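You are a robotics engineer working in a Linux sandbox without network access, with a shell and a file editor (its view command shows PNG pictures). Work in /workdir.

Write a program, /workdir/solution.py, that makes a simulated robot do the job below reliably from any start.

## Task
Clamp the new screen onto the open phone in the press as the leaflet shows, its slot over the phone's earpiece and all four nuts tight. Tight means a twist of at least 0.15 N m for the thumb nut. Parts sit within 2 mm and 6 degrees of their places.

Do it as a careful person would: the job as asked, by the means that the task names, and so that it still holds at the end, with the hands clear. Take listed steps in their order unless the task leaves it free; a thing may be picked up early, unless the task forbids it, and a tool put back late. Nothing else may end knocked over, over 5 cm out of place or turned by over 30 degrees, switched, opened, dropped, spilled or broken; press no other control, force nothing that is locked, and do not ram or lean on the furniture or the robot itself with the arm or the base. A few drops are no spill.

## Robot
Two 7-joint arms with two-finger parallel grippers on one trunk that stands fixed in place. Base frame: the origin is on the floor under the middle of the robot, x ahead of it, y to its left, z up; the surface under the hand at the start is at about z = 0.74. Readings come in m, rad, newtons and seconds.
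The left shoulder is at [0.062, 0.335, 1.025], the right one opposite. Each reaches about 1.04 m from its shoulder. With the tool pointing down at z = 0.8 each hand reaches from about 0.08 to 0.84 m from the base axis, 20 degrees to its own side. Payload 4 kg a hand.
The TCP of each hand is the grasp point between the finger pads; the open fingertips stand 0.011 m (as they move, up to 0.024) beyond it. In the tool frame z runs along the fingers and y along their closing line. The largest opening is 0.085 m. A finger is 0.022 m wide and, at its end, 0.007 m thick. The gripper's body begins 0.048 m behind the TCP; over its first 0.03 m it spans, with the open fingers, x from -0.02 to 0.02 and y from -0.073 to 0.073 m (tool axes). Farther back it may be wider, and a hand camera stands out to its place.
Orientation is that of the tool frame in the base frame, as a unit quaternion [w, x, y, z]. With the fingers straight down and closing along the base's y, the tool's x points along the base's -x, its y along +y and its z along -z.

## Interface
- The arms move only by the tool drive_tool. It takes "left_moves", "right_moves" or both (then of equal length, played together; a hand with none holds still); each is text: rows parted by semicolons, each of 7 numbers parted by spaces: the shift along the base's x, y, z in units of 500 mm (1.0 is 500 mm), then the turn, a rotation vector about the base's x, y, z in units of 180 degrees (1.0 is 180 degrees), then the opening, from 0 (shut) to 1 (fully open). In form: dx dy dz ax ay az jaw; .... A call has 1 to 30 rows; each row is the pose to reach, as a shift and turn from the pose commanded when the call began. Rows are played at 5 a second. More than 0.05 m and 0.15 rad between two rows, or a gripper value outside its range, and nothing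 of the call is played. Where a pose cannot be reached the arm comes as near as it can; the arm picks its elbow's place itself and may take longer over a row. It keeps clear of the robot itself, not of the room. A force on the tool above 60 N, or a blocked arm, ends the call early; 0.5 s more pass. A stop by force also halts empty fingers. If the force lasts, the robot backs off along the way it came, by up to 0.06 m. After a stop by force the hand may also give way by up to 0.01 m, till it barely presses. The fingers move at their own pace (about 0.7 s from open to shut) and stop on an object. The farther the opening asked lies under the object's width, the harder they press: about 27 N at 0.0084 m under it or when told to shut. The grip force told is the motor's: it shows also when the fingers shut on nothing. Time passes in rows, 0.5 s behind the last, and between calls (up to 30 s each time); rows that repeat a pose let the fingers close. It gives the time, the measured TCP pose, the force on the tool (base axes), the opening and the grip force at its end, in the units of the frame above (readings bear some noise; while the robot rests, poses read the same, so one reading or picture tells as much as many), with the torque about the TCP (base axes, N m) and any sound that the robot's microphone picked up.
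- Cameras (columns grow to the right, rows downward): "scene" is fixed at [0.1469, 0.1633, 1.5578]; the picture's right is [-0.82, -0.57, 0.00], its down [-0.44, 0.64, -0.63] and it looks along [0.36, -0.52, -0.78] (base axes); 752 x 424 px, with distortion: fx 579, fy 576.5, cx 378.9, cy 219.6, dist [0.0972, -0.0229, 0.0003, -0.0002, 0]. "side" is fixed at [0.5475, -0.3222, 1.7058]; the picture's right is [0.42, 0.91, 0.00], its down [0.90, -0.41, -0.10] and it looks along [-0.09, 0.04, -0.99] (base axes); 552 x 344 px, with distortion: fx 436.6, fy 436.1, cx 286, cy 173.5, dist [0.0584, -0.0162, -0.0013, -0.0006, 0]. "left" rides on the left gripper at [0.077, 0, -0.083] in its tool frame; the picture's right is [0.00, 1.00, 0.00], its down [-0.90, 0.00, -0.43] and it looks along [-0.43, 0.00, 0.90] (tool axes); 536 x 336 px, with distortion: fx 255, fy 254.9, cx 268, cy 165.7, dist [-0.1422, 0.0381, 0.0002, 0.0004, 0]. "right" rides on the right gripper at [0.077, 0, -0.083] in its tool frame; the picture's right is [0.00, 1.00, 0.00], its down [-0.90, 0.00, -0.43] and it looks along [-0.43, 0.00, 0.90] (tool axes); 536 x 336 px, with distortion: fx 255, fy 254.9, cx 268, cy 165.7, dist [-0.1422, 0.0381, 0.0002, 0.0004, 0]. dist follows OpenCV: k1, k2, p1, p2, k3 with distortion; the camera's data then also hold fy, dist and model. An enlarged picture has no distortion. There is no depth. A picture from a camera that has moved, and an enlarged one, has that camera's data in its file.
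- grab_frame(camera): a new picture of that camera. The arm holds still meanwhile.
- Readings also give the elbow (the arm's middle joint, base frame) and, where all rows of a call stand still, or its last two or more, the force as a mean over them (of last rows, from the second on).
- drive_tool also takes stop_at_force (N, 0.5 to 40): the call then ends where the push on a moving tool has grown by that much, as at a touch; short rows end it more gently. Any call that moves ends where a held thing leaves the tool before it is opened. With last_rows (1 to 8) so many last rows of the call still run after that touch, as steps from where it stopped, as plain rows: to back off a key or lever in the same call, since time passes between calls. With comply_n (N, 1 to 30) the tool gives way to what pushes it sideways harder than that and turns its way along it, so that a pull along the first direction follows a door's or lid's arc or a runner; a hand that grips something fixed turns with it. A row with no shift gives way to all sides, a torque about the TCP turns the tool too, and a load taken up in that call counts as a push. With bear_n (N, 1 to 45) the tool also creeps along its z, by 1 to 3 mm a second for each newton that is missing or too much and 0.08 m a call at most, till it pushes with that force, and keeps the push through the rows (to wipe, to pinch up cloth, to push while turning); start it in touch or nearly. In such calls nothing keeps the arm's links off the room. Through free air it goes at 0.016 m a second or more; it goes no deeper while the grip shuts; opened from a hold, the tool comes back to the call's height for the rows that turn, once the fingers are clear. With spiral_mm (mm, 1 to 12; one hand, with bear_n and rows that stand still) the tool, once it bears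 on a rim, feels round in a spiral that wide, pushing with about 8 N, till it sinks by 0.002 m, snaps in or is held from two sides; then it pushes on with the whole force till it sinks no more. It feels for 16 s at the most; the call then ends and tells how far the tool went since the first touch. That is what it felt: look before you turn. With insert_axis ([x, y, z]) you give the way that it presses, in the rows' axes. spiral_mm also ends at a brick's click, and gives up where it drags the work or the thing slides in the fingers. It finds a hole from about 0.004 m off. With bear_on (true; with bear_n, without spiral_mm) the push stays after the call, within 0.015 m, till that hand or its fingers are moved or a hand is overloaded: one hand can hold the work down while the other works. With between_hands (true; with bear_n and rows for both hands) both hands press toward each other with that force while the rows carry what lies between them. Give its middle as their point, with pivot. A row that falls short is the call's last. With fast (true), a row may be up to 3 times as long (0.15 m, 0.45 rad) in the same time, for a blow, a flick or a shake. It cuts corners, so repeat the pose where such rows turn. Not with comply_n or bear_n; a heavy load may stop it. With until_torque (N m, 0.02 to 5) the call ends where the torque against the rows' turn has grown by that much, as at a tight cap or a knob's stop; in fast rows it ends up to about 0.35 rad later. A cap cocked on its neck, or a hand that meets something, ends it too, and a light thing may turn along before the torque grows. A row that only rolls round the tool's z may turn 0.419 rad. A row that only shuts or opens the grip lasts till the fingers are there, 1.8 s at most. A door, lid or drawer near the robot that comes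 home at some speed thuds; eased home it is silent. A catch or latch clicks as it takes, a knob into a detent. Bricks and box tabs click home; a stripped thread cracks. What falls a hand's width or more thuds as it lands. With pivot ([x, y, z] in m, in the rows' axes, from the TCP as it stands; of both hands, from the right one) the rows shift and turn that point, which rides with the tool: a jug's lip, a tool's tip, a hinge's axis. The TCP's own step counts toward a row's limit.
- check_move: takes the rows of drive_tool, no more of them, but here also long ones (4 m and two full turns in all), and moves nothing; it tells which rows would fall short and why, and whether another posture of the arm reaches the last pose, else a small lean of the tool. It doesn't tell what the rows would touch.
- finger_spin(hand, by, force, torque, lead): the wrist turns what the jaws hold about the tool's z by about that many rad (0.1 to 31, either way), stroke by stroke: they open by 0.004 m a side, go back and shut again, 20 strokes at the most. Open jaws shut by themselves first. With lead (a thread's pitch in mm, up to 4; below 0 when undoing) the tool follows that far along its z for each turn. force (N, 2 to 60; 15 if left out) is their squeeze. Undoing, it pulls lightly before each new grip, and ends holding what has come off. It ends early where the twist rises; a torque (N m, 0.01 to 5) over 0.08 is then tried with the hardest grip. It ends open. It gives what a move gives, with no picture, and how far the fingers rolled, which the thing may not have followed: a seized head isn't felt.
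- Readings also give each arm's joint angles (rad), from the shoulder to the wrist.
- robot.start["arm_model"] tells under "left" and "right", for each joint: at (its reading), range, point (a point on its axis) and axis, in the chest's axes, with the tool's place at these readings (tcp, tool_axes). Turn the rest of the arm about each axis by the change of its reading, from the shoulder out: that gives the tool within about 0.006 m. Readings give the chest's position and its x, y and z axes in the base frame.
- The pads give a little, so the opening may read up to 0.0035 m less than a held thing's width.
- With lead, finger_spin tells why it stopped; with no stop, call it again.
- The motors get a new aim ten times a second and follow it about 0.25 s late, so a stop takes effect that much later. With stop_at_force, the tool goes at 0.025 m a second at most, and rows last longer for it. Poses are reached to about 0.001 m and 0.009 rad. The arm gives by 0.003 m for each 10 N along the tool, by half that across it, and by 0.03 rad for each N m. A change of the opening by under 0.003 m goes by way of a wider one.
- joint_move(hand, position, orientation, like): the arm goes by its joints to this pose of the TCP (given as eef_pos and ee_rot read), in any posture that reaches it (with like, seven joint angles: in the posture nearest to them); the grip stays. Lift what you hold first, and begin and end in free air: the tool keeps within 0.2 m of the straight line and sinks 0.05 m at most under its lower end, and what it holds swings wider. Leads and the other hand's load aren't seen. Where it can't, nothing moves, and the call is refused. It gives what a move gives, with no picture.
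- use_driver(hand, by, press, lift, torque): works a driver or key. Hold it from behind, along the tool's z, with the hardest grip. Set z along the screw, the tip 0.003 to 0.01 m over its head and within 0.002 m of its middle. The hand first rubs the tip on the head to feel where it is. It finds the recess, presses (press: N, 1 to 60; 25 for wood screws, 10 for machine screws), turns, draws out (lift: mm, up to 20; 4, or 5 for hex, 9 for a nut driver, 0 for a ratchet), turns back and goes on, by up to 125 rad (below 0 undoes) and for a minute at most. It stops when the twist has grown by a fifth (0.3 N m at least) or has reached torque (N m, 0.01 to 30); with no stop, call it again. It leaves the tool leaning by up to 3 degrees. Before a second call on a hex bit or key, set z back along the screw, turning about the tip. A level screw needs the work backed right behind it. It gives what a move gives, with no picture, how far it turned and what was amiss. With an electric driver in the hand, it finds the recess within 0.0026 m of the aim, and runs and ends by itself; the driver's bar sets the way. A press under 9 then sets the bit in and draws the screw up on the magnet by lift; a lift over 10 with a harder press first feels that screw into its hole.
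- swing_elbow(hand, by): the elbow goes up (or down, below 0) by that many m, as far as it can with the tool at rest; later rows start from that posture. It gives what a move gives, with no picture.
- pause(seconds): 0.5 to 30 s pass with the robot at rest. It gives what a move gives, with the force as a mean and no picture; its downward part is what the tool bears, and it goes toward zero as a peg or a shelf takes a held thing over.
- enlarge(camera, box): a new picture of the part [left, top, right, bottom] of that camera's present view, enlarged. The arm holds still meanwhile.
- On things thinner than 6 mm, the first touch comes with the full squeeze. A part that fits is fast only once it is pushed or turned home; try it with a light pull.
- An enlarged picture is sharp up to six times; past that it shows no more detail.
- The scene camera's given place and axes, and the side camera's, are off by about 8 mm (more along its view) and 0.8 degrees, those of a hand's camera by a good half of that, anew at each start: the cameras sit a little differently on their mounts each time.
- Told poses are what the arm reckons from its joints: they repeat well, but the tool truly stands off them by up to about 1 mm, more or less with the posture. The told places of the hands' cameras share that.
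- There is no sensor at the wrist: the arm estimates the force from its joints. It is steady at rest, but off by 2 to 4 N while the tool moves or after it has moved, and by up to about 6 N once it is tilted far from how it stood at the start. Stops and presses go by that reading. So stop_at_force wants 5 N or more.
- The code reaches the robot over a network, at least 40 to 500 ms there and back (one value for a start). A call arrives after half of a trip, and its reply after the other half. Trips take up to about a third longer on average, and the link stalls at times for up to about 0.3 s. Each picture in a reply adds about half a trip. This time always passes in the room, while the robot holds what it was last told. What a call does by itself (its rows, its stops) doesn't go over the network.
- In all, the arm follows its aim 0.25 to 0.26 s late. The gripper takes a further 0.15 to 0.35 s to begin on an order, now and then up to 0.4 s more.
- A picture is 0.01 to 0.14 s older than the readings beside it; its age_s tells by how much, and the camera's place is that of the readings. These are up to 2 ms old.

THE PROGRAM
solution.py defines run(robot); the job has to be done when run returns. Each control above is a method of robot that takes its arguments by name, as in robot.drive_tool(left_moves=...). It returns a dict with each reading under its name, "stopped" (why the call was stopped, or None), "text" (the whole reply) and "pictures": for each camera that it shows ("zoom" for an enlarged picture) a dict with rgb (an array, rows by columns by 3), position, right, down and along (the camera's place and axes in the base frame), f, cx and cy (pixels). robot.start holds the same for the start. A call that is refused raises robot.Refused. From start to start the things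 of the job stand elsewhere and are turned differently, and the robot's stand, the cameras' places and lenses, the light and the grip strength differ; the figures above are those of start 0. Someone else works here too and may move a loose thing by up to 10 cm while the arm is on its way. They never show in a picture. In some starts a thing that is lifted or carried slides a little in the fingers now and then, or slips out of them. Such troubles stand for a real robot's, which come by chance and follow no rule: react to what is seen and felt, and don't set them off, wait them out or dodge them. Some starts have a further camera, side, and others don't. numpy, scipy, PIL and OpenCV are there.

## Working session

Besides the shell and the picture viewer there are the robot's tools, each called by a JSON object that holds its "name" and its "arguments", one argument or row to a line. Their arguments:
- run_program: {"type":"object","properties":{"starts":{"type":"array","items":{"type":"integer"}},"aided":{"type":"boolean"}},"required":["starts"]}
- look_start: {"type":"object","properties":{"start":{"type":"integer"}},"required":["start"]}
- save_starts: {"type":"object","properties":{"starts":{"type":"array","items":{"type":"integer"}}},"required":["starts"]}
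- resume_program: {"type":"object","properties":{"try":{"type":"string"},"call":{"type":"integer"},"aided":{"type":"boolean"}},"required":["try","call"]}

Start 0 reads:
t: 0.0
left_eef_pos: [0.5433, 0.0155, 1.0675]
left_ee_rot: [0.0, 0.0, 1.0, 0.0]
left_contact_force: [0.0, 0.0, 0.0]
left_wrist_torque: [0.0, 0.0, 0.0]
left_opening: 0.0852
left_grasp_force: 0.1
left_joint angles: [0.454, 0.696, -0.314, 0.81, 0.201, 1.656, 2.461]
left_elbow: [0.3042, 0.2171, 1.349]
right_eef_pos: [0.3268, -0.3237, 1.0741]
right_ee_rot: [0.0, 0.0, 1.0, 0.0]
right_contact_force: [0.0, 0.0, 0.0]
right_wrist_torque: [0.0, 0.0, 0.0]
right_opening: 0.0852
right_grasp_force: 0.0
right_joint angles: [-1.772, -0.545, -1.066, 1.84, -0.471, 1.585, -2.375]
right_elbow: [0.0961, -0.1097, 1.3821]
chest position: [0.0001, 0.0001, 1.0248]
chest axes: [[1.0, 0.0, 0.0], [0.0, 1.0, 0.0], [0.0, 0.0, 1.0]]
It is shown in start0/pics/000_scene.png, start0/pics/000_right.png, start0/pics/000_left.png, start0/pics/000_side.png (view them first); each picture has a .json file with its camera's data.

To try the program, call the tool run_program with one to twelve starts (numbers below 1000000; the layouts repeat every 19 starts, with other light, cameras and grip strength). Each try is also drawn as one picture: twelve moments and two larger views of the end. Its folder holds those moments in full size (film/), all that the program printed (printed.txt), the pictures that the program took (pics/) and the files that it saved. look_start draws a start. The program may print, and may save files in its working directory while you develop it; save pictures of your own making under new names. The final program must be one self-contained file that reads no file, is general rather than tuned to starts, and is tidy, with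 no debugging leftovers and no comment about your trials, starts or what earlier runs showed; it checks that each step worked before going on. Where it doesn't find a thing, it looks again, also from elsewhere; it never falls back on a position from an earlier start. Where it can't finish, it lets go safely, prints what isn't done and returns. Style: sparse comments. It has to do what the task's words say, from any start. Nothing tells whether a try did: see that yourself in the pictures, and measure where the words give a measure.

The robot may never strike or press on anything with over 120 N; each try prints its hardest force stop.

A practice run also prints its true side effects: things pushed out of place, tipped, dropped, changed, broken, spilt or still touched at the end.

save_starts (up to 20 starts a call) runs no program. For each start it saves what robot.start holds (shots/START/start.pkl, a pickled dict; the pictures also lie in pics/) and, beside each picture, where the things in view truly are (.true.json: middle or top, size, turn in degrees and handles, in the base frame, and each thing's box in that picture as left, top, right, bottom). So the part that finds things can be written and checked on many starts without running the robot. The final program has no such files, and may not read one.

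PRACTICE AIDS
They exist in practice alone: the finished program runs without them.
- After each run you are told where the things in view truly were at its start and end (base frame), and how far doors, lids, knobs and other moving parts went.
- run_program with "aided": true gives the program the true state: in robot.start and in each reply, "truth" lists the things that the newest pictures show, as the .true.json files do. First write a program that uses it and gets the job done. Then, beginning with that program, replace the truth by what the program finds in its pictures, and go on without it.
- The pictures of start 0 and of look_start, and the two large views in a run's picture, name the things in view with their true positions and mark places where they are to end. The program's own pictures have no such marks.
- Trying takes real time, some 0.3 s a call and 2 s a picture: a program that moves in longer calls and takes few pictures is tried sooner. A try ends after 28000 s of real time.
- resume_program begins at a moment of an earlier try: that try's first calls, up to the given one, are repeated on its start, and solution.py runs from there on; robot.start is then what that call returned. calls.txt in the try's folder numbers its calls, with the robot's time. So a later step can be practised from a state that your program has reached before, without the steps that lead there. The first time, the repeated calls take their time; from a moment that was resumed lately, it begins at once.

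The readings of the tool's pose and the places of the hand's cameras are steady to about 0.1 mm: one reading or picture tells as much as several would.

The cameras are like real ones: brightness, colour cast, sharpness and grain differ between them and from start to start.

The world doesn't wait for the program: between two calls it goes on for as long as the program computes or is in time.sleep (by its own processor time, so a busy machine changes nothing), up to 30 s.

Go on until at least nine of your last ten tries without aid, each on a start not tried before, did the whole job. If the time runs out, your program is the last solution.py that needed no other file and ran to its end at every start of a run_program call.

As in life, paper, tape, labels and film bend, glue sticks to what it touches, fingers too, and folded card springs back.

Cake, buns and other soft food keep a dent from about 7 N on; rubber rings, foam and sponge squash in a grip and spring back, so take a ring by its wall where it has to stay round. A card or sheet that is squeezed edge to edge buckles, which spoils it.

```bash
cd /workdir; ls -laR . | head -50; cat start0/pics/*.json
```

```text
.:
total 16
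drwxr-xr-x  4 agent agent 4096 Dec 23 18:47 .
drwxr-xr-x 22 root  root  4096 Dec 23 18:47 ..
drwxr-xr-x  2 agent agent 4096 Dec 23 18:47 pics
drwxr-xr-x  3 agent agent 4096 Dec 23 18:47 start0

./pics:
total 8
drwxr-xr-x 2 agent agent 4096 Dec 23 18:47 .
drwxr-xr-x 4 agent agent 4096 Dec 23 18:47 ..

./start0:
total 12
drwxr-xr-x 3 agent agent 4096 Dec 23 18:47 .
drwxr-xr-x 4 agent agent 4096 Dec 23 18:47 ..
drwxr-xr-x 2 agent agent 4096 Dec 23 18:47 pics

./start0/pics:
total 1312
drwxr-xr-x 2 agent agent   4096 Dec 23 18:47 .
drwxr-xr-x 3 agent agent   4096 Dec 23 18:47 ..
-rw-r--r-- 1 agent agent    274 Jan  1  1970 000_left.json
-rw-r--r-- 1 agent agent 260272 Jan  1  1970 000_left.png
-rw-r--r-- 1 agent agent    275 Jan  1  1970 000_right.json
-rw-r--r-- 1 agent agent 249326 Jan  1  1970 000_right.png
-rw-r--r-- 1 agent agent    277 Jan  1  1970 000_scene.json
-rw-r--r-- 1 agent agent 482918 Jan  1  1970 000_scene.png
-rw-r--r-- 1 agent agent    276 Jan  1  1970 000_side.json
-rw-r--r-- 1 agent agent 322669 Jan  1  1970 000_side.png
{"position": [0.4665, 0.0151, 1.1505], "right": [-0.001, 1.0, -0.0011], "down": [0.9024, 0.0014, 0.4309], "along": [0.4309, -0.0006, -0.9024], "f": 255.0, "cx": 268.0, "cy": 165.7, "fy": 254.9, "dist": [-0.1422, 0.0381, 0.0002, 0.0004, 0], "model": "radial", "age_s": 0.038}{"position": [0.2501, -0.324, 1.1568], "right": [-0.0012, 1.0, -0.0011], "down": [0.9021, 0.0016, 0.4315], "along": [0.4315, -0.0005, -0.9021], "f": 255.0, "cx": 268.0, "cy": 165.7, "fy": 254.9, "dist": [-0.1422, 0.0381, 0.0002, 0.0004, 0], "model": "radial", "age_s": 0.042}{"position": [0.1469, 0.1633, 1.5578], "right": [-0.8212, -0.5706, 0.0], "down": [-0.4433, 0.638, -0.6296], "along": [0.3592, -0.5171, -0.7769], "f": 579.0, "cx": 378.9, "cy": 219.6, "fy": 576.5, "dist":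 [0.0972, -0.0229, 0.0003, -0.0002, 0], "model": "radial", "age_s": 0.101}{"position": [0.5475, -0.3222, 1.7058], "right": [0.416, 0.9093, 0.0], "down": [0.9046, -0.4139, -0.102], "along": [-0.0927, 0.0424, -0.9948], "f": 436.6, "cx": 286.0, "cy": 173.5, "fy": 436.1, "dist": [0.0584, -0.0162, -0.0013, -0.0006, 0], "model": "radial", "age_s": 0.048}
```

View /workdir/start0/pics/000_scene.png

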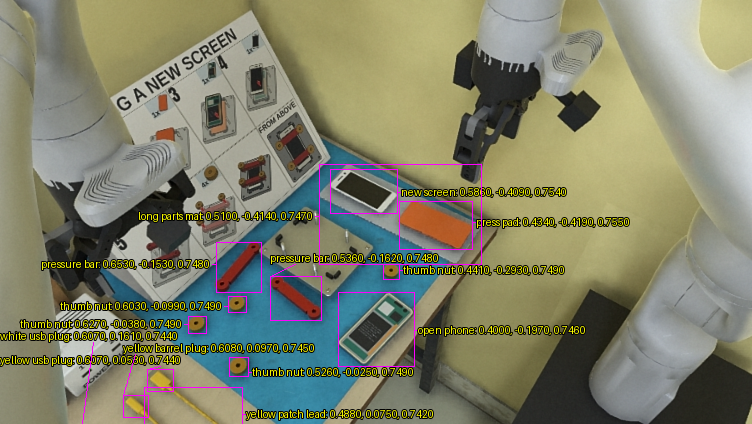

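View /workdir/start0/pics/000_right.png

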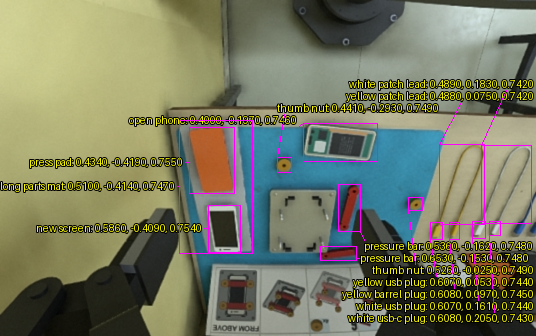

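View /workdir/start0/pics/000_left.png

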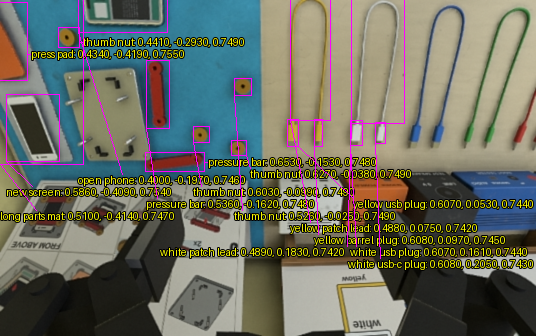

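View /workdir/start0/pics/000_side.png

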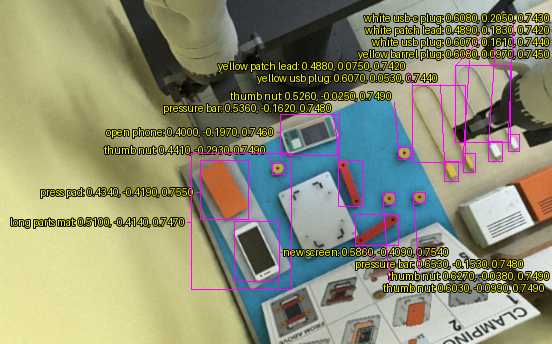

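{"name": "save_starts", "arguments": {
  "starts": [0,1,2,3,4,5,6,7,8,9,10,11,12,13,14,15,16,17,18]
}}

```text
shots/0: start.pkl, pics/000_scene.true.json, pics/000_right.true.json, pics/000_left.true.json, pics/000_side.true.json
shots/1: start.pkl, pics/000_scene.true.json, pics/000_right.true.json, pics/000_left.true.json, pics/000_side.true.json
shots/2: start.pkl, pics/000_scene.true.json, pics/000_right.true.json, pics/000_left.true.json, pics/000_side.true.json
shots/3: start.pkl, pics/000_scene.true.json, pics/000_right.true.json, pics/000_left.true.json, pics/000_side.true.json
shots/4: start.pkl, pics/000_scene.true.json, pics/000_right.true.json, pics/000_left.true.json, pics/000_side.true.json
shots/5: start.pkl, pics/000_scene.true.json, pics/000_right.true.json, pics/000_left.true.json, pics/000_side.true.json
shots/6: start.pkl, pics/000_scene.true.json, pics/000_right.true.json, pics/000_left.true.json, pics/000_side.true.json
shots/7: start.pkl, pics/000_scene.true.json, pics/000_right.true.json, pics/000_left.true.json, pics/000_side.true.json
shots/8: start.pkl, pics/000_scene.true.json, pics/000_right.true.json, pics/000_left.true.json, pics/000_side.true.json
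shots/9: start.pkl, pics/000_scene.true.json, pics/000_right.true.json, pics/000_left.true.json, pics/000_side.true.json
shots/10: start.pkl, pics/000_scene.true.json, pics/000_right.true.json, pics/000_left.true.json, pics/000_side.true.json
shots/11: start.pkl, pics/000_scene.true.json, pics/000_right.true.json, pics/000_left.true.json, pics/000_side.true.json
shots/12: start.pkl, pics/000_scene.true.json, pics/000_right.true.json, pics/000_left.true.json, pics/000_side.true.json
shots/13: start.pkl, pics/000_scene.true.json, pics/000_right.true.json, pics/000_left.true.json, pics/000_side.true.json
shots/14: start.pkl, pics/000_scene.true.json, pics/000_right.true.json, pics/000_left.true.json, pics/000_side.true.json
shots/15: start.pkl, pics/000_scene.true.json, pics/000_right.true.json, pics/000_left.true.json, pics/000_side.true.json
shots/16: start.pkl, pics/000_scene.true.json, pics/000_right.true.json, pics/000_left.true.json, pics/000_side.true.json
shots/17: start.pkl, pics/000_scene.true.json, pics/000_right.true.json, pics/000_left.true.json, pics/000_side.true.json
shots/18: start.pkl, pics/000_scene.true.json, pics/000_right.true.json, pics/000_left.true.json, pics/000_side.true.json
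```

```bash
cd /workdir; nproc; free -g; python3 -c "import cv2, numpy, scipy, sys; print(cv2.__version__, numpy.__version__, scipy.__version__, sys.version)"; pip list 2>/dev/null | head -50
```

```text
2
               total        used        free      shared  buff/cache   available
Mem:               3           0           3           0           0           3
Swap:              0           0           0
4.12.0 2.3.5 1.16.1 3.13.15 (main, Aug  5 2026, 12:25:43) [GCC 15.3.0]
```

```bash
cd /workdir; ls -R shots/0 shots/1; cat shots/0/pics/000_scene.true.json; echo; python3 -c "
import pickle
d=pickle.load(open('shots/0/start.pkl','rb'))
for k,v in d.items():
    if k=='pictures':
        for c,p in v.items(): print(c,{a:(b.shape if hasattr(b,'shape') else b) for a,b in p.items()})
    else: print(k,v)
"
```

```text
shots/0:
pics
start.pkl

shots/0/pics:
000_left.json
000_left.png
000_left.true.json
000_right.json
000_right.png
000_right.true.json
000_scene.json
000_scene.png
000_scene.true.json
000_side.json
000_side.png
000_side.true.json

shots/1:
pics
start.pkl

shots/1/pics:
000_left.json
000_left.png
000_left.true.json
000_right.json
000_right.png
000_right.true.json
000_scene.json
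000_scene.png
000_scene.true.json
000_side.json
000_side.png
000_side.true.json
{"time_s": 0.0, "things": [{"name": "press pad", "centre": [0.434, -0.419, 0.755], "size": [0.058, 0.122, 0.004], "yaw": -84.0, "tilt": 0, "foot_top_z": [0.753, 0.757], "box": [399, 201, 472, 249]}, {"name": "open phone", "centre": [0.4, -0.197, 0.746], "size": [0.058, 0.122, 0.008], "yaw": 175.0, "tilt": 0, "foot_top_z": [0.742, 0.75], "box": [338, 292, 414, 366]}, {"name": "new screen", "centre": [0.586, -0.409, 0.754], "size": [0.055, 0.119, 0.002], "yaw": -88.0, "tilt": 0, "foot_top_z": [0.753, 0.755], "box": [330, 169, 397, 213]}, {"name": "pressure bar", "centre": [0.536, -0.162, 0.748], "size": [0.105, 0.021, 0.012], "yaw": 175.0, "tilt": 0, "foot_top_z": [0.742, 0.754], "box": [270, 276, 321, 320]}, {"name": "pressure bar", "centre": [0.653, -0.153, 0.748], "size": [0.105, 0.021, 0.012], "yaw": 97.0, "tilt": 0, "foot_top_z": [0.742, 0.754], "box": [216, 242, 261, 292]}, {"name": "thumb nut", "centre": [0.627, -0.038, 0.749], "size": [0.025, 0.024, 0.013], "yaw": 94.0, "tilt": 0, "foot_top_z": [0.742, 0.755], "box": [188, 316, 206, 333]}, {"name": "thumb nut", "centre": [0.603, -0.099, 0.749], "size": [0.025, 0.024, 0.013], "yaw": 172.0, "tilt": 0, "foot_top_z": [0.742, 0.755], "box": [228, 296, 246, 312]}, {"name": "thumb nut", "centre": [0.441, -0.293, 0.749], "size": [0.025, 0.024, 0.013], "yaw": -13.0, "tilt": 0, "foot_top_z": [0.742, 0.755], "box": [383, 264, 399, 279]}, {"name": "thumb nut", "centre": [0.526, -0.025, 0.749], "size": [0.025, 0.024, 0.013], "yaw": -78.0, "tilt": 0, "foot_top_z": [0.742, 0.755], "box": [229, 357, 248, 376]}, {"name": "yellow usb plug", "centre": [0.607, 0.053, 0.744], "size": [0.016, 0.008, 0.037], "yaw": -90.0, "tilt": 90, "foot_top_z": [0.74, 0.748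], "box": [147, 369, 173, 391]}, {"name": "yellow patch lead", "centre": [0.488, 0.075, 0.742], "corners": [[0.411, 0.093, 0.742], [0.411, 0.057, 0.742], [0.583, 0.053, 0.744], [0.583, 0.097, 0.745]], "top_z": 0.745, "box": [144, 387, 242, 444]}, {"name": "yellow barrel plug", "centre": [0.608, 0.097, 0.745], "size": [0.01, 0.01, 0.038], "yaw": -90.0, "tilt": 90, "foot_top_z": [0.74, 0.75], "box": [123, 395, 148, 417]}, {"name": "white usb plug", "centre": [0.607, 0.161, 0.744], "size": [0.016, 0.008, 0.037], "yaw": -90.0, "tilt": 90, "foot_top_z": [0.74, 0.748], "box": [81, 431, 106, 446]}, {"name": "white patch lead", "centre": [0.489, 0.183, 0.742], "corners": [[0.41, 0.201, 0.742], [0.408, 0.168, 0.742], [0.583, 0.161, 0.744], [0.586, 0.205, 0.743]], "top_z": 0.744}, {"name": "white usb-c plug", "centre": [0.608, 0.205, 0.743], "size": [0.012, 0.007, 0.032], "yaw": -90.0, "tilt": 90, "foot_top_z": [0.74, 0.747]}, {"name": "long parts mat", "centre": [0.51, -0.414, 0.747], "size": [0.1, 0.29, 0.011], "yaw": -86.0, "tilt": 0, "foot_top_z": [0.742, 0.753], "box": [319, 164, 481, 264]}]}
stopped None
text t: 0.0
left_eef_pos: [0.5433, 0.0155, 1.0675]
left_ee_rot: [0.0, 0.0, 1.0, 0.0]
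left_contact_force: [0.0, 0.0, 0.0]
left_wrist_torque: [0.0, 0.0, 0.0]
left_opening: 0.0852
left_grasp_force: 0.1
left_joint angles: [0.454, 0.696, -0.314, 0.81, 0.201, 1.656, 2.461]
left_elbow: [0.3042, 0.2171, 1.349]
right_eef_pos: [0.3268, -0.3237, 1.0741]
right_ee_rot: [0.0, 0.0, 1.0, 0.0]
right_contact_force: [0.0, 0.0, 0.0]
right_wrist_torque: [0.0, 0.0, 0.0]
right_opening: 0.0852
right_grasp_force: 0.0
right_joint angles: [-1.772, -0.545, -1.066, 1.84, -0.471, 1.585, -2.375]
right_elbow: [0.0961, -0.1097, 1.3821]
chest position: [0.0001, 0.0001, 1.0248]
chest axes: [[1.0, 0.0, 0.0], [0.0, 1.0, 0.0], [0.0, 0.0, 1.0]]
t 0.0
left_eef_pos [0.5433, 0.0155, 1.0675]
left_ee_rot [0.0, 0.0, 1.0, 0.0]
left_contact_force [0.0, 0.0, 0.0]
left_wrist_torque [0.0, 0.0, 0.0]
left_opening 0.0852
left_grasp_force 0.1
left_joint angles [0.454, 0.696, -0.314, 0.81, 0.201, 1.656, 2.461]
left_elbow [0.3042, 0.2171, 1.349]
right_eef_pos [0.3268, -0.3237, 1.0741]
right_ee_rot [0.0, 0.0, 1.0, 0.0]
right_contact_force [0.0, 0.0, 0.0]
right_wrist_torque [0.0, 0.0, 0.0]
right_opening 0.0852
right_grasp_force 0.0
right_joint angles [-1.772, -0.545, -1.066, 1.84, -0.471, 1.585, -2.375]
right_elbow [0.0961, -0.1097, 1.3821]
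chest position [0.0001, 0.0001, 1.0248]
chest axes [[1.0, 0.0, 0.0], [0.0, 1.0, 0.0], [0.0, 0.0, 1.0]]
scene {'position': (3,), 'right': (3,), 'down': (3,), 'along': (3,), 'f': 579.0, 'cx': 378.9, 'cy': 219.6, 'fy': 576.5, 'dist': (5,), 'model': 'radial', 'age_s': 0.101, 'rgb': (424, 752, 3)}
right {'position': (3,), 'right': (3,), 'down': (3,), 'along': (3,), 'f': 255.0, 'cx': 268.0, 'cy': 165.7, 'fy': 254.9, 'dist': (5,), 'model': 'radial', 'age_s': 0.042, 'rgb': (336, 536, 3)}
left {'position': (3,), 'right': (3,), 'down': (3,), 'along': (3,), 'f': 255.0, 'cx': 268.0, 'cy': 165.7, 'fy': 254.9, 'dist': (5,), 'model': 'radial', 'age_s': 0.038, 'rgb': (336, 536, 3)}
side {'position': (3,), 'right': (3,), 'down': (3,), 'along': (3,), 'f': 436.6, 'cx': 286.0, 'cy': 173.5, 'fy': 436.1, 'dist': (5,), 'model': 'radial', 'age_s': 0.048, 'rgb': (344, 552, 3)}
arm_model {'left': {'at': [0.45344, 0.69691, -0.31433, 0.81071, 0.20071, 1.65684, 2.46126], 'range': [[-3.05433, 3.05433], [-2.19911, 2.19911], [-3.05433, 3.05433], [0.03491, 2.53073], [-3.05433, 3.05433], [-2.04204, 2.04204], [-3.05433, 3.05433]], 'point': [[0.06, 0.33, -0.1284], [0.0624, 0.3348, 0.0], [0.1865, 0.2814, 0.1613], [0.3039, 0.2175, 0.3239], [0.4613, 0.0821, 0.3431], [0.5433, 0.0156, 0.3522], [0.5432, 0.0154, 0.1847]], 'axis': [[0.0, 0.0, -1.0], [0.438, 0.899, 0.0], [0.577, -0.2811, 0.7668], [0.6297, 0.7511, -0.1984], [0.7746, -0.6266, 0.0859], [0.6289, 0.7775, 0.0001], [0.0002, 0.0, -1.0]], 'slides': [False, False, False, False, False, False, False], 'tcp': [0.5432, 0.0155, 0.0427], 'tool_axes': [[-1.0, -0.0002, -0.0002], [-0.0002, 1.0, 0.0], [0.0002, 0.0, -1.0]]}, 'right': {'at': [-1.77168, -0.54454, -1.06675, 1.8387, -0.47159, 1.58528, -2.37522], 'range': [[-3.05433, 3.05433], [-2.19911, 2.19911], [-3.05433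, 3.05433], [0.03491, 2.53073], [-3.05433, 3.05433], [-2.04204, 2.04204], [-3.05433, 3.05433]], 'point': [[0.06, -0.33, -0.1284], [0.0547, -0.3289, 0.0], [0.0702, -0.2209, 0.1799], [0.096, -0.11, 0.357], [0.2501, -0.2504, 0.3572], [0.3266, -0.3237, 0.3588], [0.3268, -0.3236, 0.1913]], 'axis': [[0.0, 0.0, 1.0], [0.9799, -0.1996, 0.0], [-0.1034, -0.5076, -0.8554], [0.6227, 0.6375, -0.4536], [-0.7205, 0.6933, -0.0148], [0.6933, 0.7206, 0.0007], [-0.0007, -0.0002, 1.0]], 'slides': [False, False, False, False, False, False, False], 'tcp': [0.3269, -0.3235, 0.0493], 'tool_axes': [[-1.0, -0.0003, -0.0007], [-0.0003, 1.0, 0.0002], [0.0007, 0.0002, -1.0]]}}
```

```bash
cd /workdir; mkdir -p w; cat > w/mont.py <<'EOF'
import sys, cv2, numpy as np
def mont(files, cols, out, scale=1.0, labels=None):
    ims=[cv2.imread(f) if isinstance(f,str) else f for f in files]
    ims=[cv2.resize(i,None,fx=scale,fy=scale,interpolation=cv2.INTER_AREA if scale<1 else cv2.INTER_CUBIC) for i in ims]
    h=max(i.shape[0] for i in ims); w=max(i.shape[1] for i in ims)
    rows=(len(ims)+cols-1)//cols
    M=np.zeros((rows*h,cols*w,3),np.uint8)
    for k,i in enumerate(ims):
        r,c=divmod(k,cols); M[r*h:r*h+i.shape[0],c*w:c*w+i.shape[1]]=i
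        t=labels[k] if labels else (files[k][-28:] if isinstance(files[k],str) else str(k))
        cv2.putText(M,t,(c*w+3,r*h+14),cv2.FONT_HERSHEY_SIMPLEX,0.45,(255,0,255),1)
    cv2.imwrite(out,M)
if __name__=='__main__':
    mont(sys.argv[4:],int(sys.argv[2]),sys.argv[1],float(sys.argv[3]))
EOF
python3 w/mont.py w/a.png 3 0.85 shots/{0,1,2,3,4,5,6,7,8}/pics/000_scene.png
python3 w/mont.py w/b.png 3 0.85 shots/{9,10,11,12,13,14,15,16,17,18}/pics/000_scene.png
python3 - <<'EOF'
import json,pickle,glob
for s in range(19):
    d=pickle.load(open(f'/workdir/shots/{s}/start.pkl','rb'))
    print('---',s,list(d['pictures']), 'L',d['left_eef_pos'],d['left_ee_rot'],'R',d['right_eef_pos'],d['right_ee_rot'],d['chest position'])
    seen={}
    for f in glob.glob(f'/workdir/shots/{s}/pics/*.true.json'):
        for t in json.load(open(f))['things']:
            seen[(t['name'],tuple(t['centre']))]=t
    print('  ', '; '.join(f"{t['name'].split()[-1]} {t['centre'][0]:.3f},{t['centre'][1]:.3f},{t['centre'][2]:.3f} {t.get('yaw')}" for k,t in sorted(seen.items()) if not any(w in t['name'] for w in ('plug','lead'))))
EOF
```

```text
--- 0 ['scene', 'right', 'left', 'side'] L [0.5433, 0.0155, 1.0675] [0.0, 0.0, 1.0, 0.0] R [0.3268, -0.3237, 1.0741] [0.0, 0.0, 1.0, 0.0] [0.0001, 0.0001, 1.0248]
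   mat 0.510,-0.414,0.747 -86.0; screen 0.586,-0.409,0.754 -88.0; phone 0.400,-0.197,0.746 175.0; pad 0.434,-0.419,0.755 -84.0; bar 0.536,-0.162,0.748 175.0; bar 0.653,-0.153,0.748 97.0; nut 0.441,-0.293,0.749 -13.0; nut 0.526,-0.025,0.749 -78.0; nut 0.603,-0.099,0.749 172.0; nut 0.627,-0.038,0.749 94.0
--- 1 ['scene', 'right', 'left', 'side'] L [0.3763, -0.0047, 1.0026] [0.0, 0.0, 1.0, 0.0] R [0.2971, -0.455, 1.013] [0.0, 0.0, 1.0, 0.001] [0.0, 0.0, 1.0249]
   mat 0.563,-0.520,0.747 -92.0; screen 0.639,-0.523,0.754 -94.0; phone 0.502,-0.102,0.746 -91.0; pad 0.488,-0.517,0.755 -90.0; bar 0.631,-0.256,0.748 -163.0; bar 0.676,-0.133,0.748 52.0; nut 0.447,-0.349,0.749 107.0; nut 0.457,-0.210,0.749 56.0; nut 0.473,-0.263,0.749 -151.0; nut 0.529,-0.363,0.749 68.0
--- 2 ['scene', 'right', 'left', 'side'] L [0.543, -0.0199, 1.0703] [0.0, -0.001, 1.0, 0.0] R [0.3678, -0.4928, 1.0033] [0.0, -0.002, 1.0, -0.001] [0.0001, -0.0001, 1.0249]
   mat 0.417,-0.509,0.747 -91.0; screen 0.493,-0.510,0.754 -93.0; phone 0.388,-0.193,0.746 89.0; pad 0.341,-0.507,0.755 -89.0; bar 0.488,-0.174,0.748 -78.0; bar 0.547,-0.167,0.748 -85.0; nut 0.281,-0.291,0.749 -113.0; nut 0.315,-0.115,0.749 46.0; nut 0.324,-0.366,0.749 36.0; nut 0.339,-0.276,0.749 36.0
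--- 3 ['scene', 'right', 'left', 'side'] L [0.3732, -0.0461, 1.0441] [0.0, 0.0, 1.0, 0.0] R [0.3913, -0.4658, 1.017] [0.0, 0.0, 1.0, 0.0] [-0.0, 0.0001, 1.0249]
   mat 0.530,-0.508,0.747 -93.0; screen 0.605,-0.512,0.754 -95.0; phone 0.506,-0.221,0.746 -82.0; pad 0.454,-0.503,0.755 -91.0; bar 0.464,-0.111,0.748 145.0; bar 0.625,-0.144,0.748 -97.0; nut 0.384,-0.137,0.749 -110.0; nut 0.431,-0.415,0.749 -89.0; nut 0.441,-0.369,0.749 29.0; nut 0.467,-0.309,0.749 -109.0
--- 4 ['scene', 'right', 'left', 'side'] L [0.3762, -0.0089, 1.0112] [0.0, 0.0, 1.0, 0.0] R [0.3073, -0.342, 1.0857] [-0.001, 0.0, 1.0, 0.0] [0.0001, 0.0, 1.0247]
   screen 0.696,-0.420,0.754 -96.0; phone 0.591,-0.063,0.746 44.0; pad 0.544,-0.410,0.755 -92.0; bar 0.690,-0.051,0.748 79.0; bar 0.757,-0.130,0.748 -96.0; nut 0.499,-0.308,0.749 -69.0; nut 0.528,-0.259,0.749 -44.0; nut 0.548,-0.161,0.749 -164.0; nut 0.591,-0.182,0.749 96.0
--- 5 ['scene', 'right', 'left', 'side'] L [0.4947, 0.5217, 1.0097] [0.0, 0.0, 1.0, 0.0] R [0.326, -0.3246, 1.0179] [0.001, 0.0, 1.0, 0.0] [0.0001, -0.0002, 1.0247]
   bracket 0.610,0.794,0.764 -84.0; mat 0.617,-0.413,0.747 -86.0; screen 0.693,-0.408,0.754 -88.0; phone 0.567,-0.105,0.746 177.0; pad 0.541,-0.419,0.755 -84.0; bar 0.657,-0.137,0.748 -116.0; bar 0.748,-0.118,0.748 -104.0; nut 0.490,-0.308,0.749 168.0; nut 0.494,-0.176,0.749 166.0; nut 0.608,0.022,0.747 -73.0; nut 0.735,0.009,0.748 -143.0
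--- 6 ['scene', 'right', 'left', 'side'] L [0.5408, 0.0498, 1.0911] [-0.001, -0.001, 1.0, 0.0] R [0.5103, -0.4231, 1.0576] [0.002, 0.0, 1.0, 0.0] [0.0001, 0.0, 1.0249]
   mat 0.610,-0.368,0.747 -90.0; screen 0.686,-0.368,0.754 -92.0; phone 0.544,-0.085,0.746 11.0; pad 0.534,-0.368,0.755 -88.0; bar 0.655,-0.132,0.748 114.0; bar 0.739,-0.134,0.748 103.0; nut 0.477,-0.184,0.748 -163.0; nut 0.524,-0.223,0.749 107.0; nut 0.577,-0.249,0.749 -163.0; nut 0.724,-0.007,0.749 132.0
--- 7 ['scene', 'right', 'left', 'side'] L [0.3758, -0.0083, 1.0987] [0.0, 0.0, 1.0, 0.0] R [0.4412, -0.422, 1.0846] [0.0, 0.0, 1.0, 0.0] [0.0, -0.0, 1.025]
   mat 0.569,-0.414,0.747 -91.0; screen 0.645,-0.415,0.754 -93.0; phone 0.512,-0.139,0.746 -85.0; pad 0.493,-0.413,0.755 -89.0; bar 0.622,-0.100,0.748 -78.0; bar 0.690,-0.086,0.748 -91.0; nut 0.466,-0.254,0.749 82.0; nut 0.486,-0.328,0.749 -121.0; nut 0.515,-0.243,0.749 7.0; nut 0.515,0.005,0.748 60.0
--- 8 ['scene', 'right', 'left', 'side'] L [0.4788, 0.4992, 1.0038] [0.0, 0.0, 1.0, 0.0] R [0.3729, -0.0499, 1.0538] [0.0, 0.0, 1.0, 0.0] [0.0, 0.0001, 1.0248]
   screen 0.850,0.185,0.754 -47.0; phone 0.650,0.365,0.746 140.0; pad 0.742,0.078,0.755 -43.0; bar 0.550,0.428,0.748 79.0; bar 0.565,0.187,0.748 -59.0; nut 0.458,0.362,0.749 34.0; nut 0.498,0.268,0.749 145.0; nut 0.544,0.308,0.749 125.0; nut 0.739,0.202,0.749 -165.0
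--- 9 ['scene', 'right', 'left', 'side'] L [0.3742, -0.0372, 1.0608] [0.0, -0.001, 1.0, 0.0] R [0.2952, -0.4565, 1.0589] [0.001, -0.001, 1.0, 0.0] [-0.0003, 0.0, 1.0251]
   mat 0.535,-0.447,0.747 -90.0; screen 0.611,-0.447,0.754 -92.0; phone 0.505,-0.057,0.746 72.0; pad 0.459,-0.447,0.755 -88.0; bar 0.441,-0.291,0.748 -126.0; bar 0.637,-0.174,0.748 87.0; nut 0.368,-0.353,0.747 -16.0; nut 0.400,-0.145,0.749 -169.0; nut 0.460,-0.156,0.749 69.0; nut 0.553,-0.165,0.749 174.0
--- 10 ['scene', 'right', 'left', 'side'] L [0.3746, -0.0375, 1.0532] [0.001, 0.002, 1.0, -0.001] R [0.3098, -0.3407, 1.0269] [0.0, 0.0, 1.0, 0.0] [0.0001, 0.0001, 1.0247]
   mat 0.527,-0.466,0.747 -86.0; screen 0.603,-0.461,0.754 -88.0; phone 0.479,-0.048,0.746 96.0; pad 0.451,-0.471,0.755 -84.0; bar 0.587,-0.077,0.748 -80.0; bar 0.638,-0.189,0.748 -91.0; nut 0.413,-0.227,0.749 -118.0; nut 0.439,-0.356,0.749 -10.0; nut 0.529,-0.190,0.749 -164.0; nut 0.581,-0.168,0.749 -13.0
--- 11 ['scene', 'right', 'left', 'side'] L [0.455, -0.0666, 1.1047] [0.0, 0.0, 1.0, 0.0] R [0.2763, -0.3661, 1.1025] [-0.002, 0.0, 1.0, 0.001] [-0.0, 0.0003, 1.0249]
   mat 0.511,-0.417,0.747 -90.0; screen 0.587,-0.417,0.754 -92.0; phone 0.462,-0.130,0.746 119.0; pad 0.435,-0.417,0.755 -88.0; bar 0.597,-0.028,0.748 -154.0; bar 0.602,-0.174,0.748 175.0; nut 0.379,-0.264,0.749 39.0; nut 0.434,-0.269,0.749 -89.0; nut 0.459,-0.317,0.749 100.0; nut 0.656,-0.105,0.749 129.0
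--- 12 ['scene', 'right', 'left', 'side'] L [0.4551, -0.0653, 1.0876] [0.0, 0.0, 1.0, 0.0] R [0.3126, -0.3376, 1.0075] [0.0, 0.0, 1.0, 0.0] [0.0, -0.0, 1.0249]
   leaflet 0.739,-0.235,0.875 -90.0; mat 0.464,-0.394,0.747 -98.0; screen 0.539,-0.405,0.754 -100.0; phone 0.390,-0.060,0.746 -180.0; pad 0.389,-0.383,0.755 -96.0; bar 0.552,-0.129,0.748 -91.0; bar 0.599,-0.083,0.748 -92.0; nut 0.357,-0.223,0.749 14.0; nut 0.381,-0.162,0.749 -60.0; nut 0.452,-0.154,0.749 -7.0; nut 0.487,-0.007,0.749 53.0
--- 13 ['scene', 'right', 'left', 'side'] L [0.4522, -0.0814, 1.0606] [0.0, 0.0, 1.0, 0.0] R [0.3816, -0.4509, 1.0565] [0.0, 0.0, 1.0, 0.0] [0.0002, -0.0001, 1.0248]
   mat 0.467,-0.506,0.747 -89.0; screen 0.543,-0.504,0.754 -91.0; phone 0.379,-0.162,0.746 117.0; pad 0.391,-0.508,0.755 -87.0; bar 0.486,-0.233,0.748 93.0; bar 0.568,-0.174,0.748 37.0; nut 0.350,-0.314,0.749 24.0; nut 0.362,-0.368,0.749 -95.0; nut 0.489,-0.083,0.747 -115.0; nut 0.611,-0.419,0.749 -101.0
--- 14 ['scene', 'right', 'left', 'side'] L [0.3738, -0.0427, 1.0225] [0.0, 0.0, 1.0, 0.0] R [0.2612, -0.3779, 1.0706] [-0.001, -0.001, 1.0, 0.0] [0.0001, 0.0, 1.0249]
   screen 0.506,-0.507,0.754 -91.0; phone 0.344,-0.231,0.746 -88.0; pad 0.354,-0.508,0.755 -87.0; bar 0.485,-0.222,0.748 -93.0; bar 0.566,-0.184,0.748 -96.0; nut 0.298,-0.143,0.749 -114.0; nut 0.364,-0.356,0.749 -64.0; nut 0.372,-0.082,0.747 1.0; nut 0.422,-0.155,0.749 -56.0
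--- 15 ['scene', 'right', 'left', 'side'] L [0.3746, 0.033, 1.0345] [0.0, 0.0, 1.0, 0.0] R [0.4635, -0.4223, 1.0211] [0.0, 0.0, 1.0, 0.001] [-0.0, 0.0001, 1.0247]
   mat 0.619,-0.377,0.747 -88.0; screen 0.695,-0.374,0.754 -90.0; phone 0.572,-0.123,0.746 -92.0; pad 0.543,-0.380,0.755 -86.0; bar 0.556,-0.237,0.748 -103.0; bar 0.722,-0.081,0.748 -138.0; nut 0.486,-0.220,0.749 107.0; nut 0.517,-0.052,0.749 28.0; nut 0.642,-0.062,0.749 6.0; nut 0.665,-0.162,0.749 1.0
--- 16 ['scene', 'right', 'left', 'side'] L [0.4541, -0.0707, 1.0496] [-0.001, 0.0, 1.0, 0.0] R [0.4948, -0.5036, 1.0729] [0.001, 0.0, 1.0, 0.0] [-0.0, -0.0, 1.0248]
   mat 0.571,-0.497,0.747 -97.0; screen 0.647,-0.507,0.754 -99.0; phone 0.495,-0.151,0.746 -124.0; pad 0.496,-0.487,0.755 -95.0; bar 0.626,-0.192,0.748 -94.0; bar 0.699,-0.191,0.748 -106.0; nut 0.470,-0.289,0.749 170.0; nut 0.495,-0.337,0.749 144.0; nut 0.620,-0.099,0.749 -103.0; nut 0.693,-0.095,0.748 -38.0
--- 17 ['scene', 'right', 'left', 'side'] L [0.3761, 0.0083, 1.0021] [0.0, -0.001, 1.0, 0.0] R [0.4797, -0.4042, 1.0313] [0.001, -0.001, 1.0, 0.0] [0.0, 0.0, 1.0248]
   mat 0.622,-0.372,0.747 -88.0; screen 0.698,-0.369,0.754 -90.0; phone 0.594,-0.134,0.746 -85.0; pad 0.546,-0.375,0.755 -86.0; bar 0.606,-0.005,0.748 12.0; bar 0.726,-0.149,0.748 -34.0; nut 0.521,-0.227,0.749 -117.0; nut 0.559,-0.063,0.749 94.0; nut 0.568,-0.209,0.749 -100.0; nut 0.645,-0.062,0.749 -106.0
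--- 18 ['scene', 'right', 'left', 'side'] L [0.5417, 0.0377, 1.0723] [0.0, -0.001, 1.0, -0.001] R [0.3015, -0.3478, 1.0586] [0.001, -0.002, 1.0, 0.0] [0.0002, 0.0, 1.0247]
   mat 0.535,-0.377,0.747 -92.0; screen 0.611,-0.380,0.754 -94.0; phone 0.436,-0.151,0.746 -95.0; pad 0.459,-0.375,0.755 -90.0; bar 0.500,0.001,0.748 13.0; bar 0.628,-0.139,0.748 -90.0; nut 0.417,-0.282,0.749 -36.0; nut 0.446,-0.227,0.749 -62.0; nut 0.450,-0.069,0.749 172.0; nut 0.558,-0.167,0.749 -69.0
```

View /workdir/w/a.png

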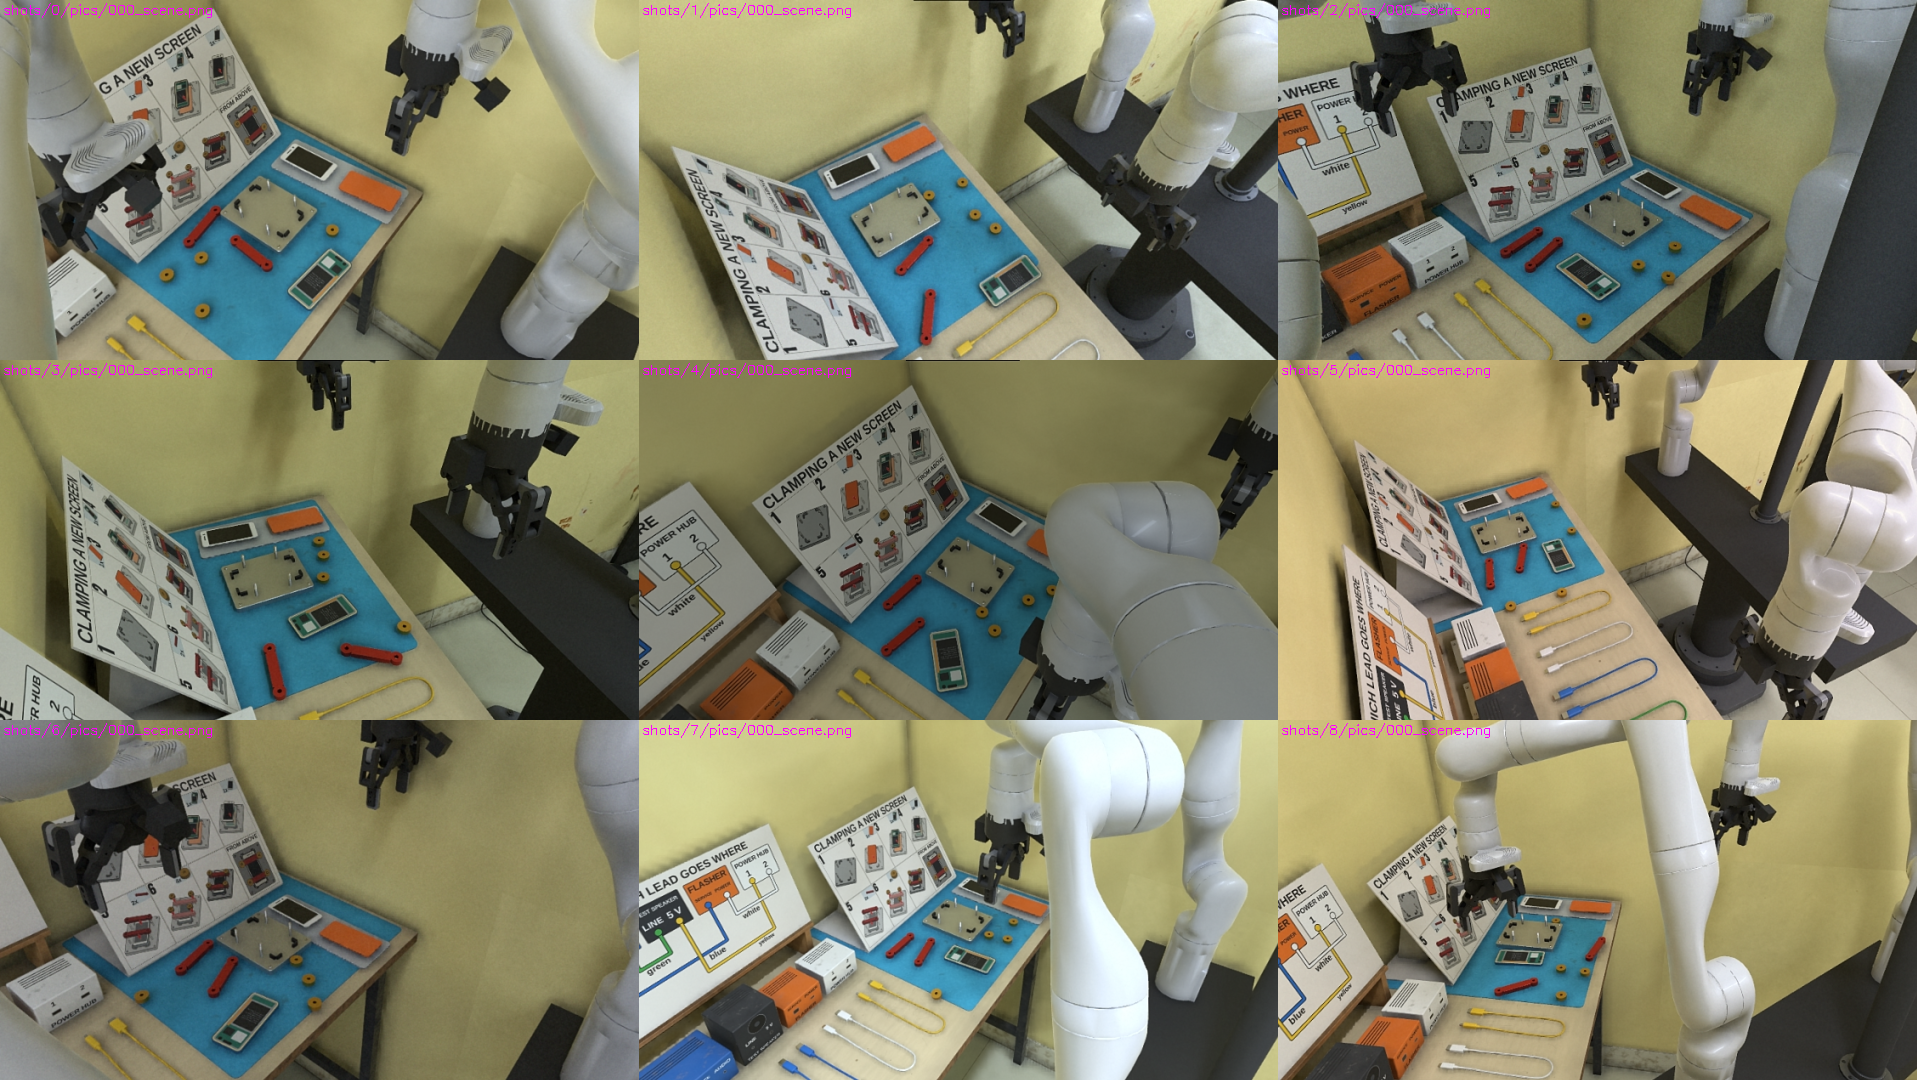

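View /workdir/w/b.png

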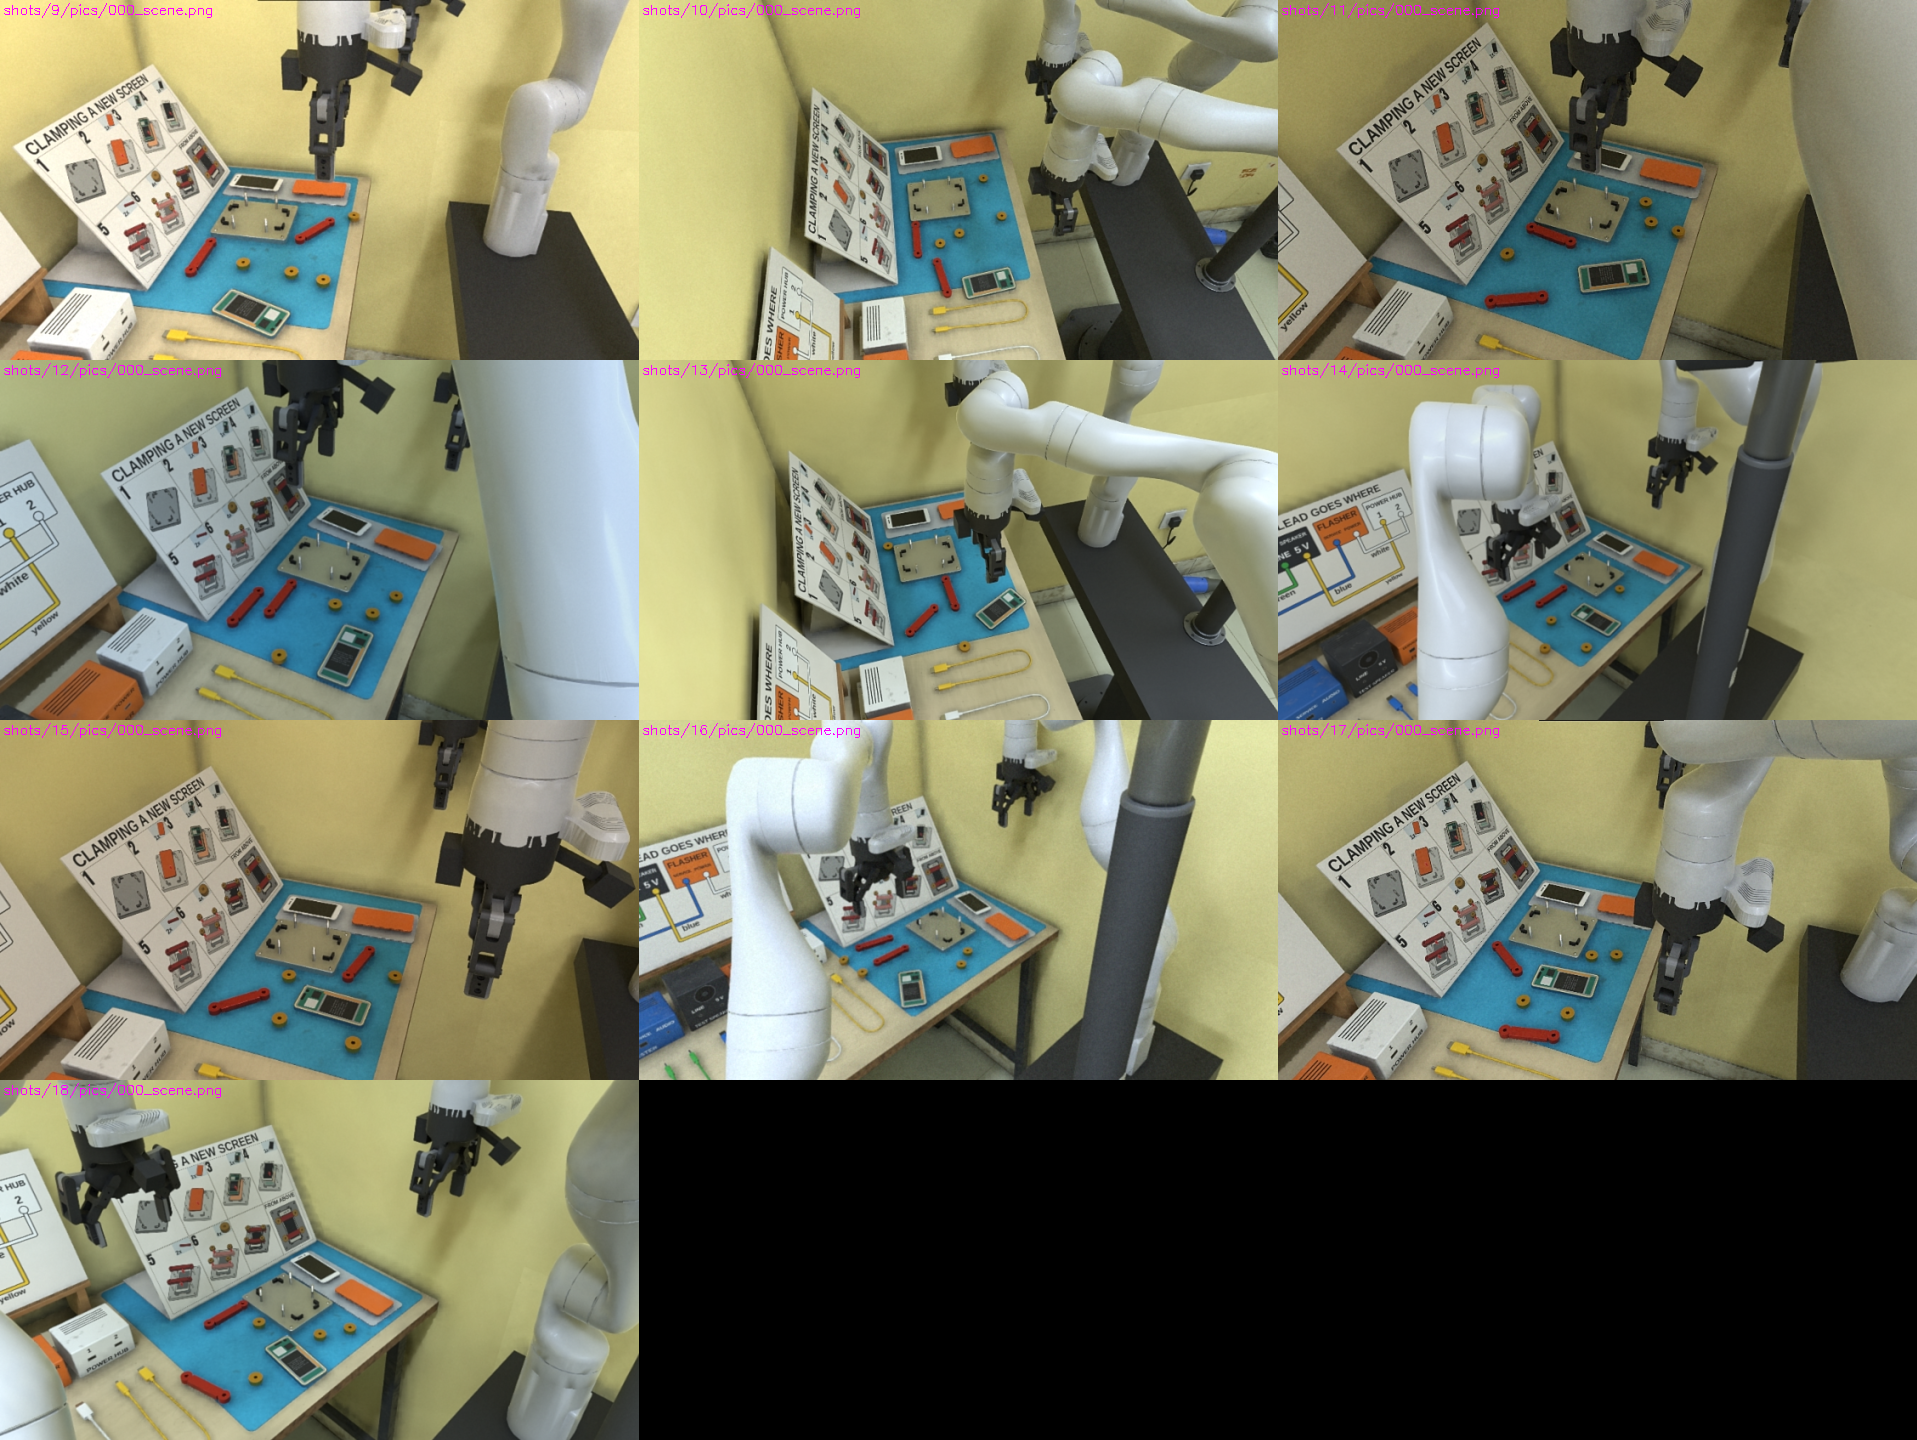

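```bash
cd /workdir; cat > solution.py <<'EOF'
def run(robot):
    for box in ([20,70,280,340],[30,130,150,250],[100,90,220,210],[160,130,280,260],[100,200,230,330]):
        r=robot.enlarge(camera='scene', box=box)
        p=r['pictures']['zoom']
        print({a:(b.shape if a=='rgb' else b) for a,b in p.items()})
    print(r['text'])
    r=robot.enlarge(camera='scene', box=[230,190,440,300])
    r=robot.enlarge(camera='right', box=[200,100,400,280])
EOF
```

```text
(no output)
```

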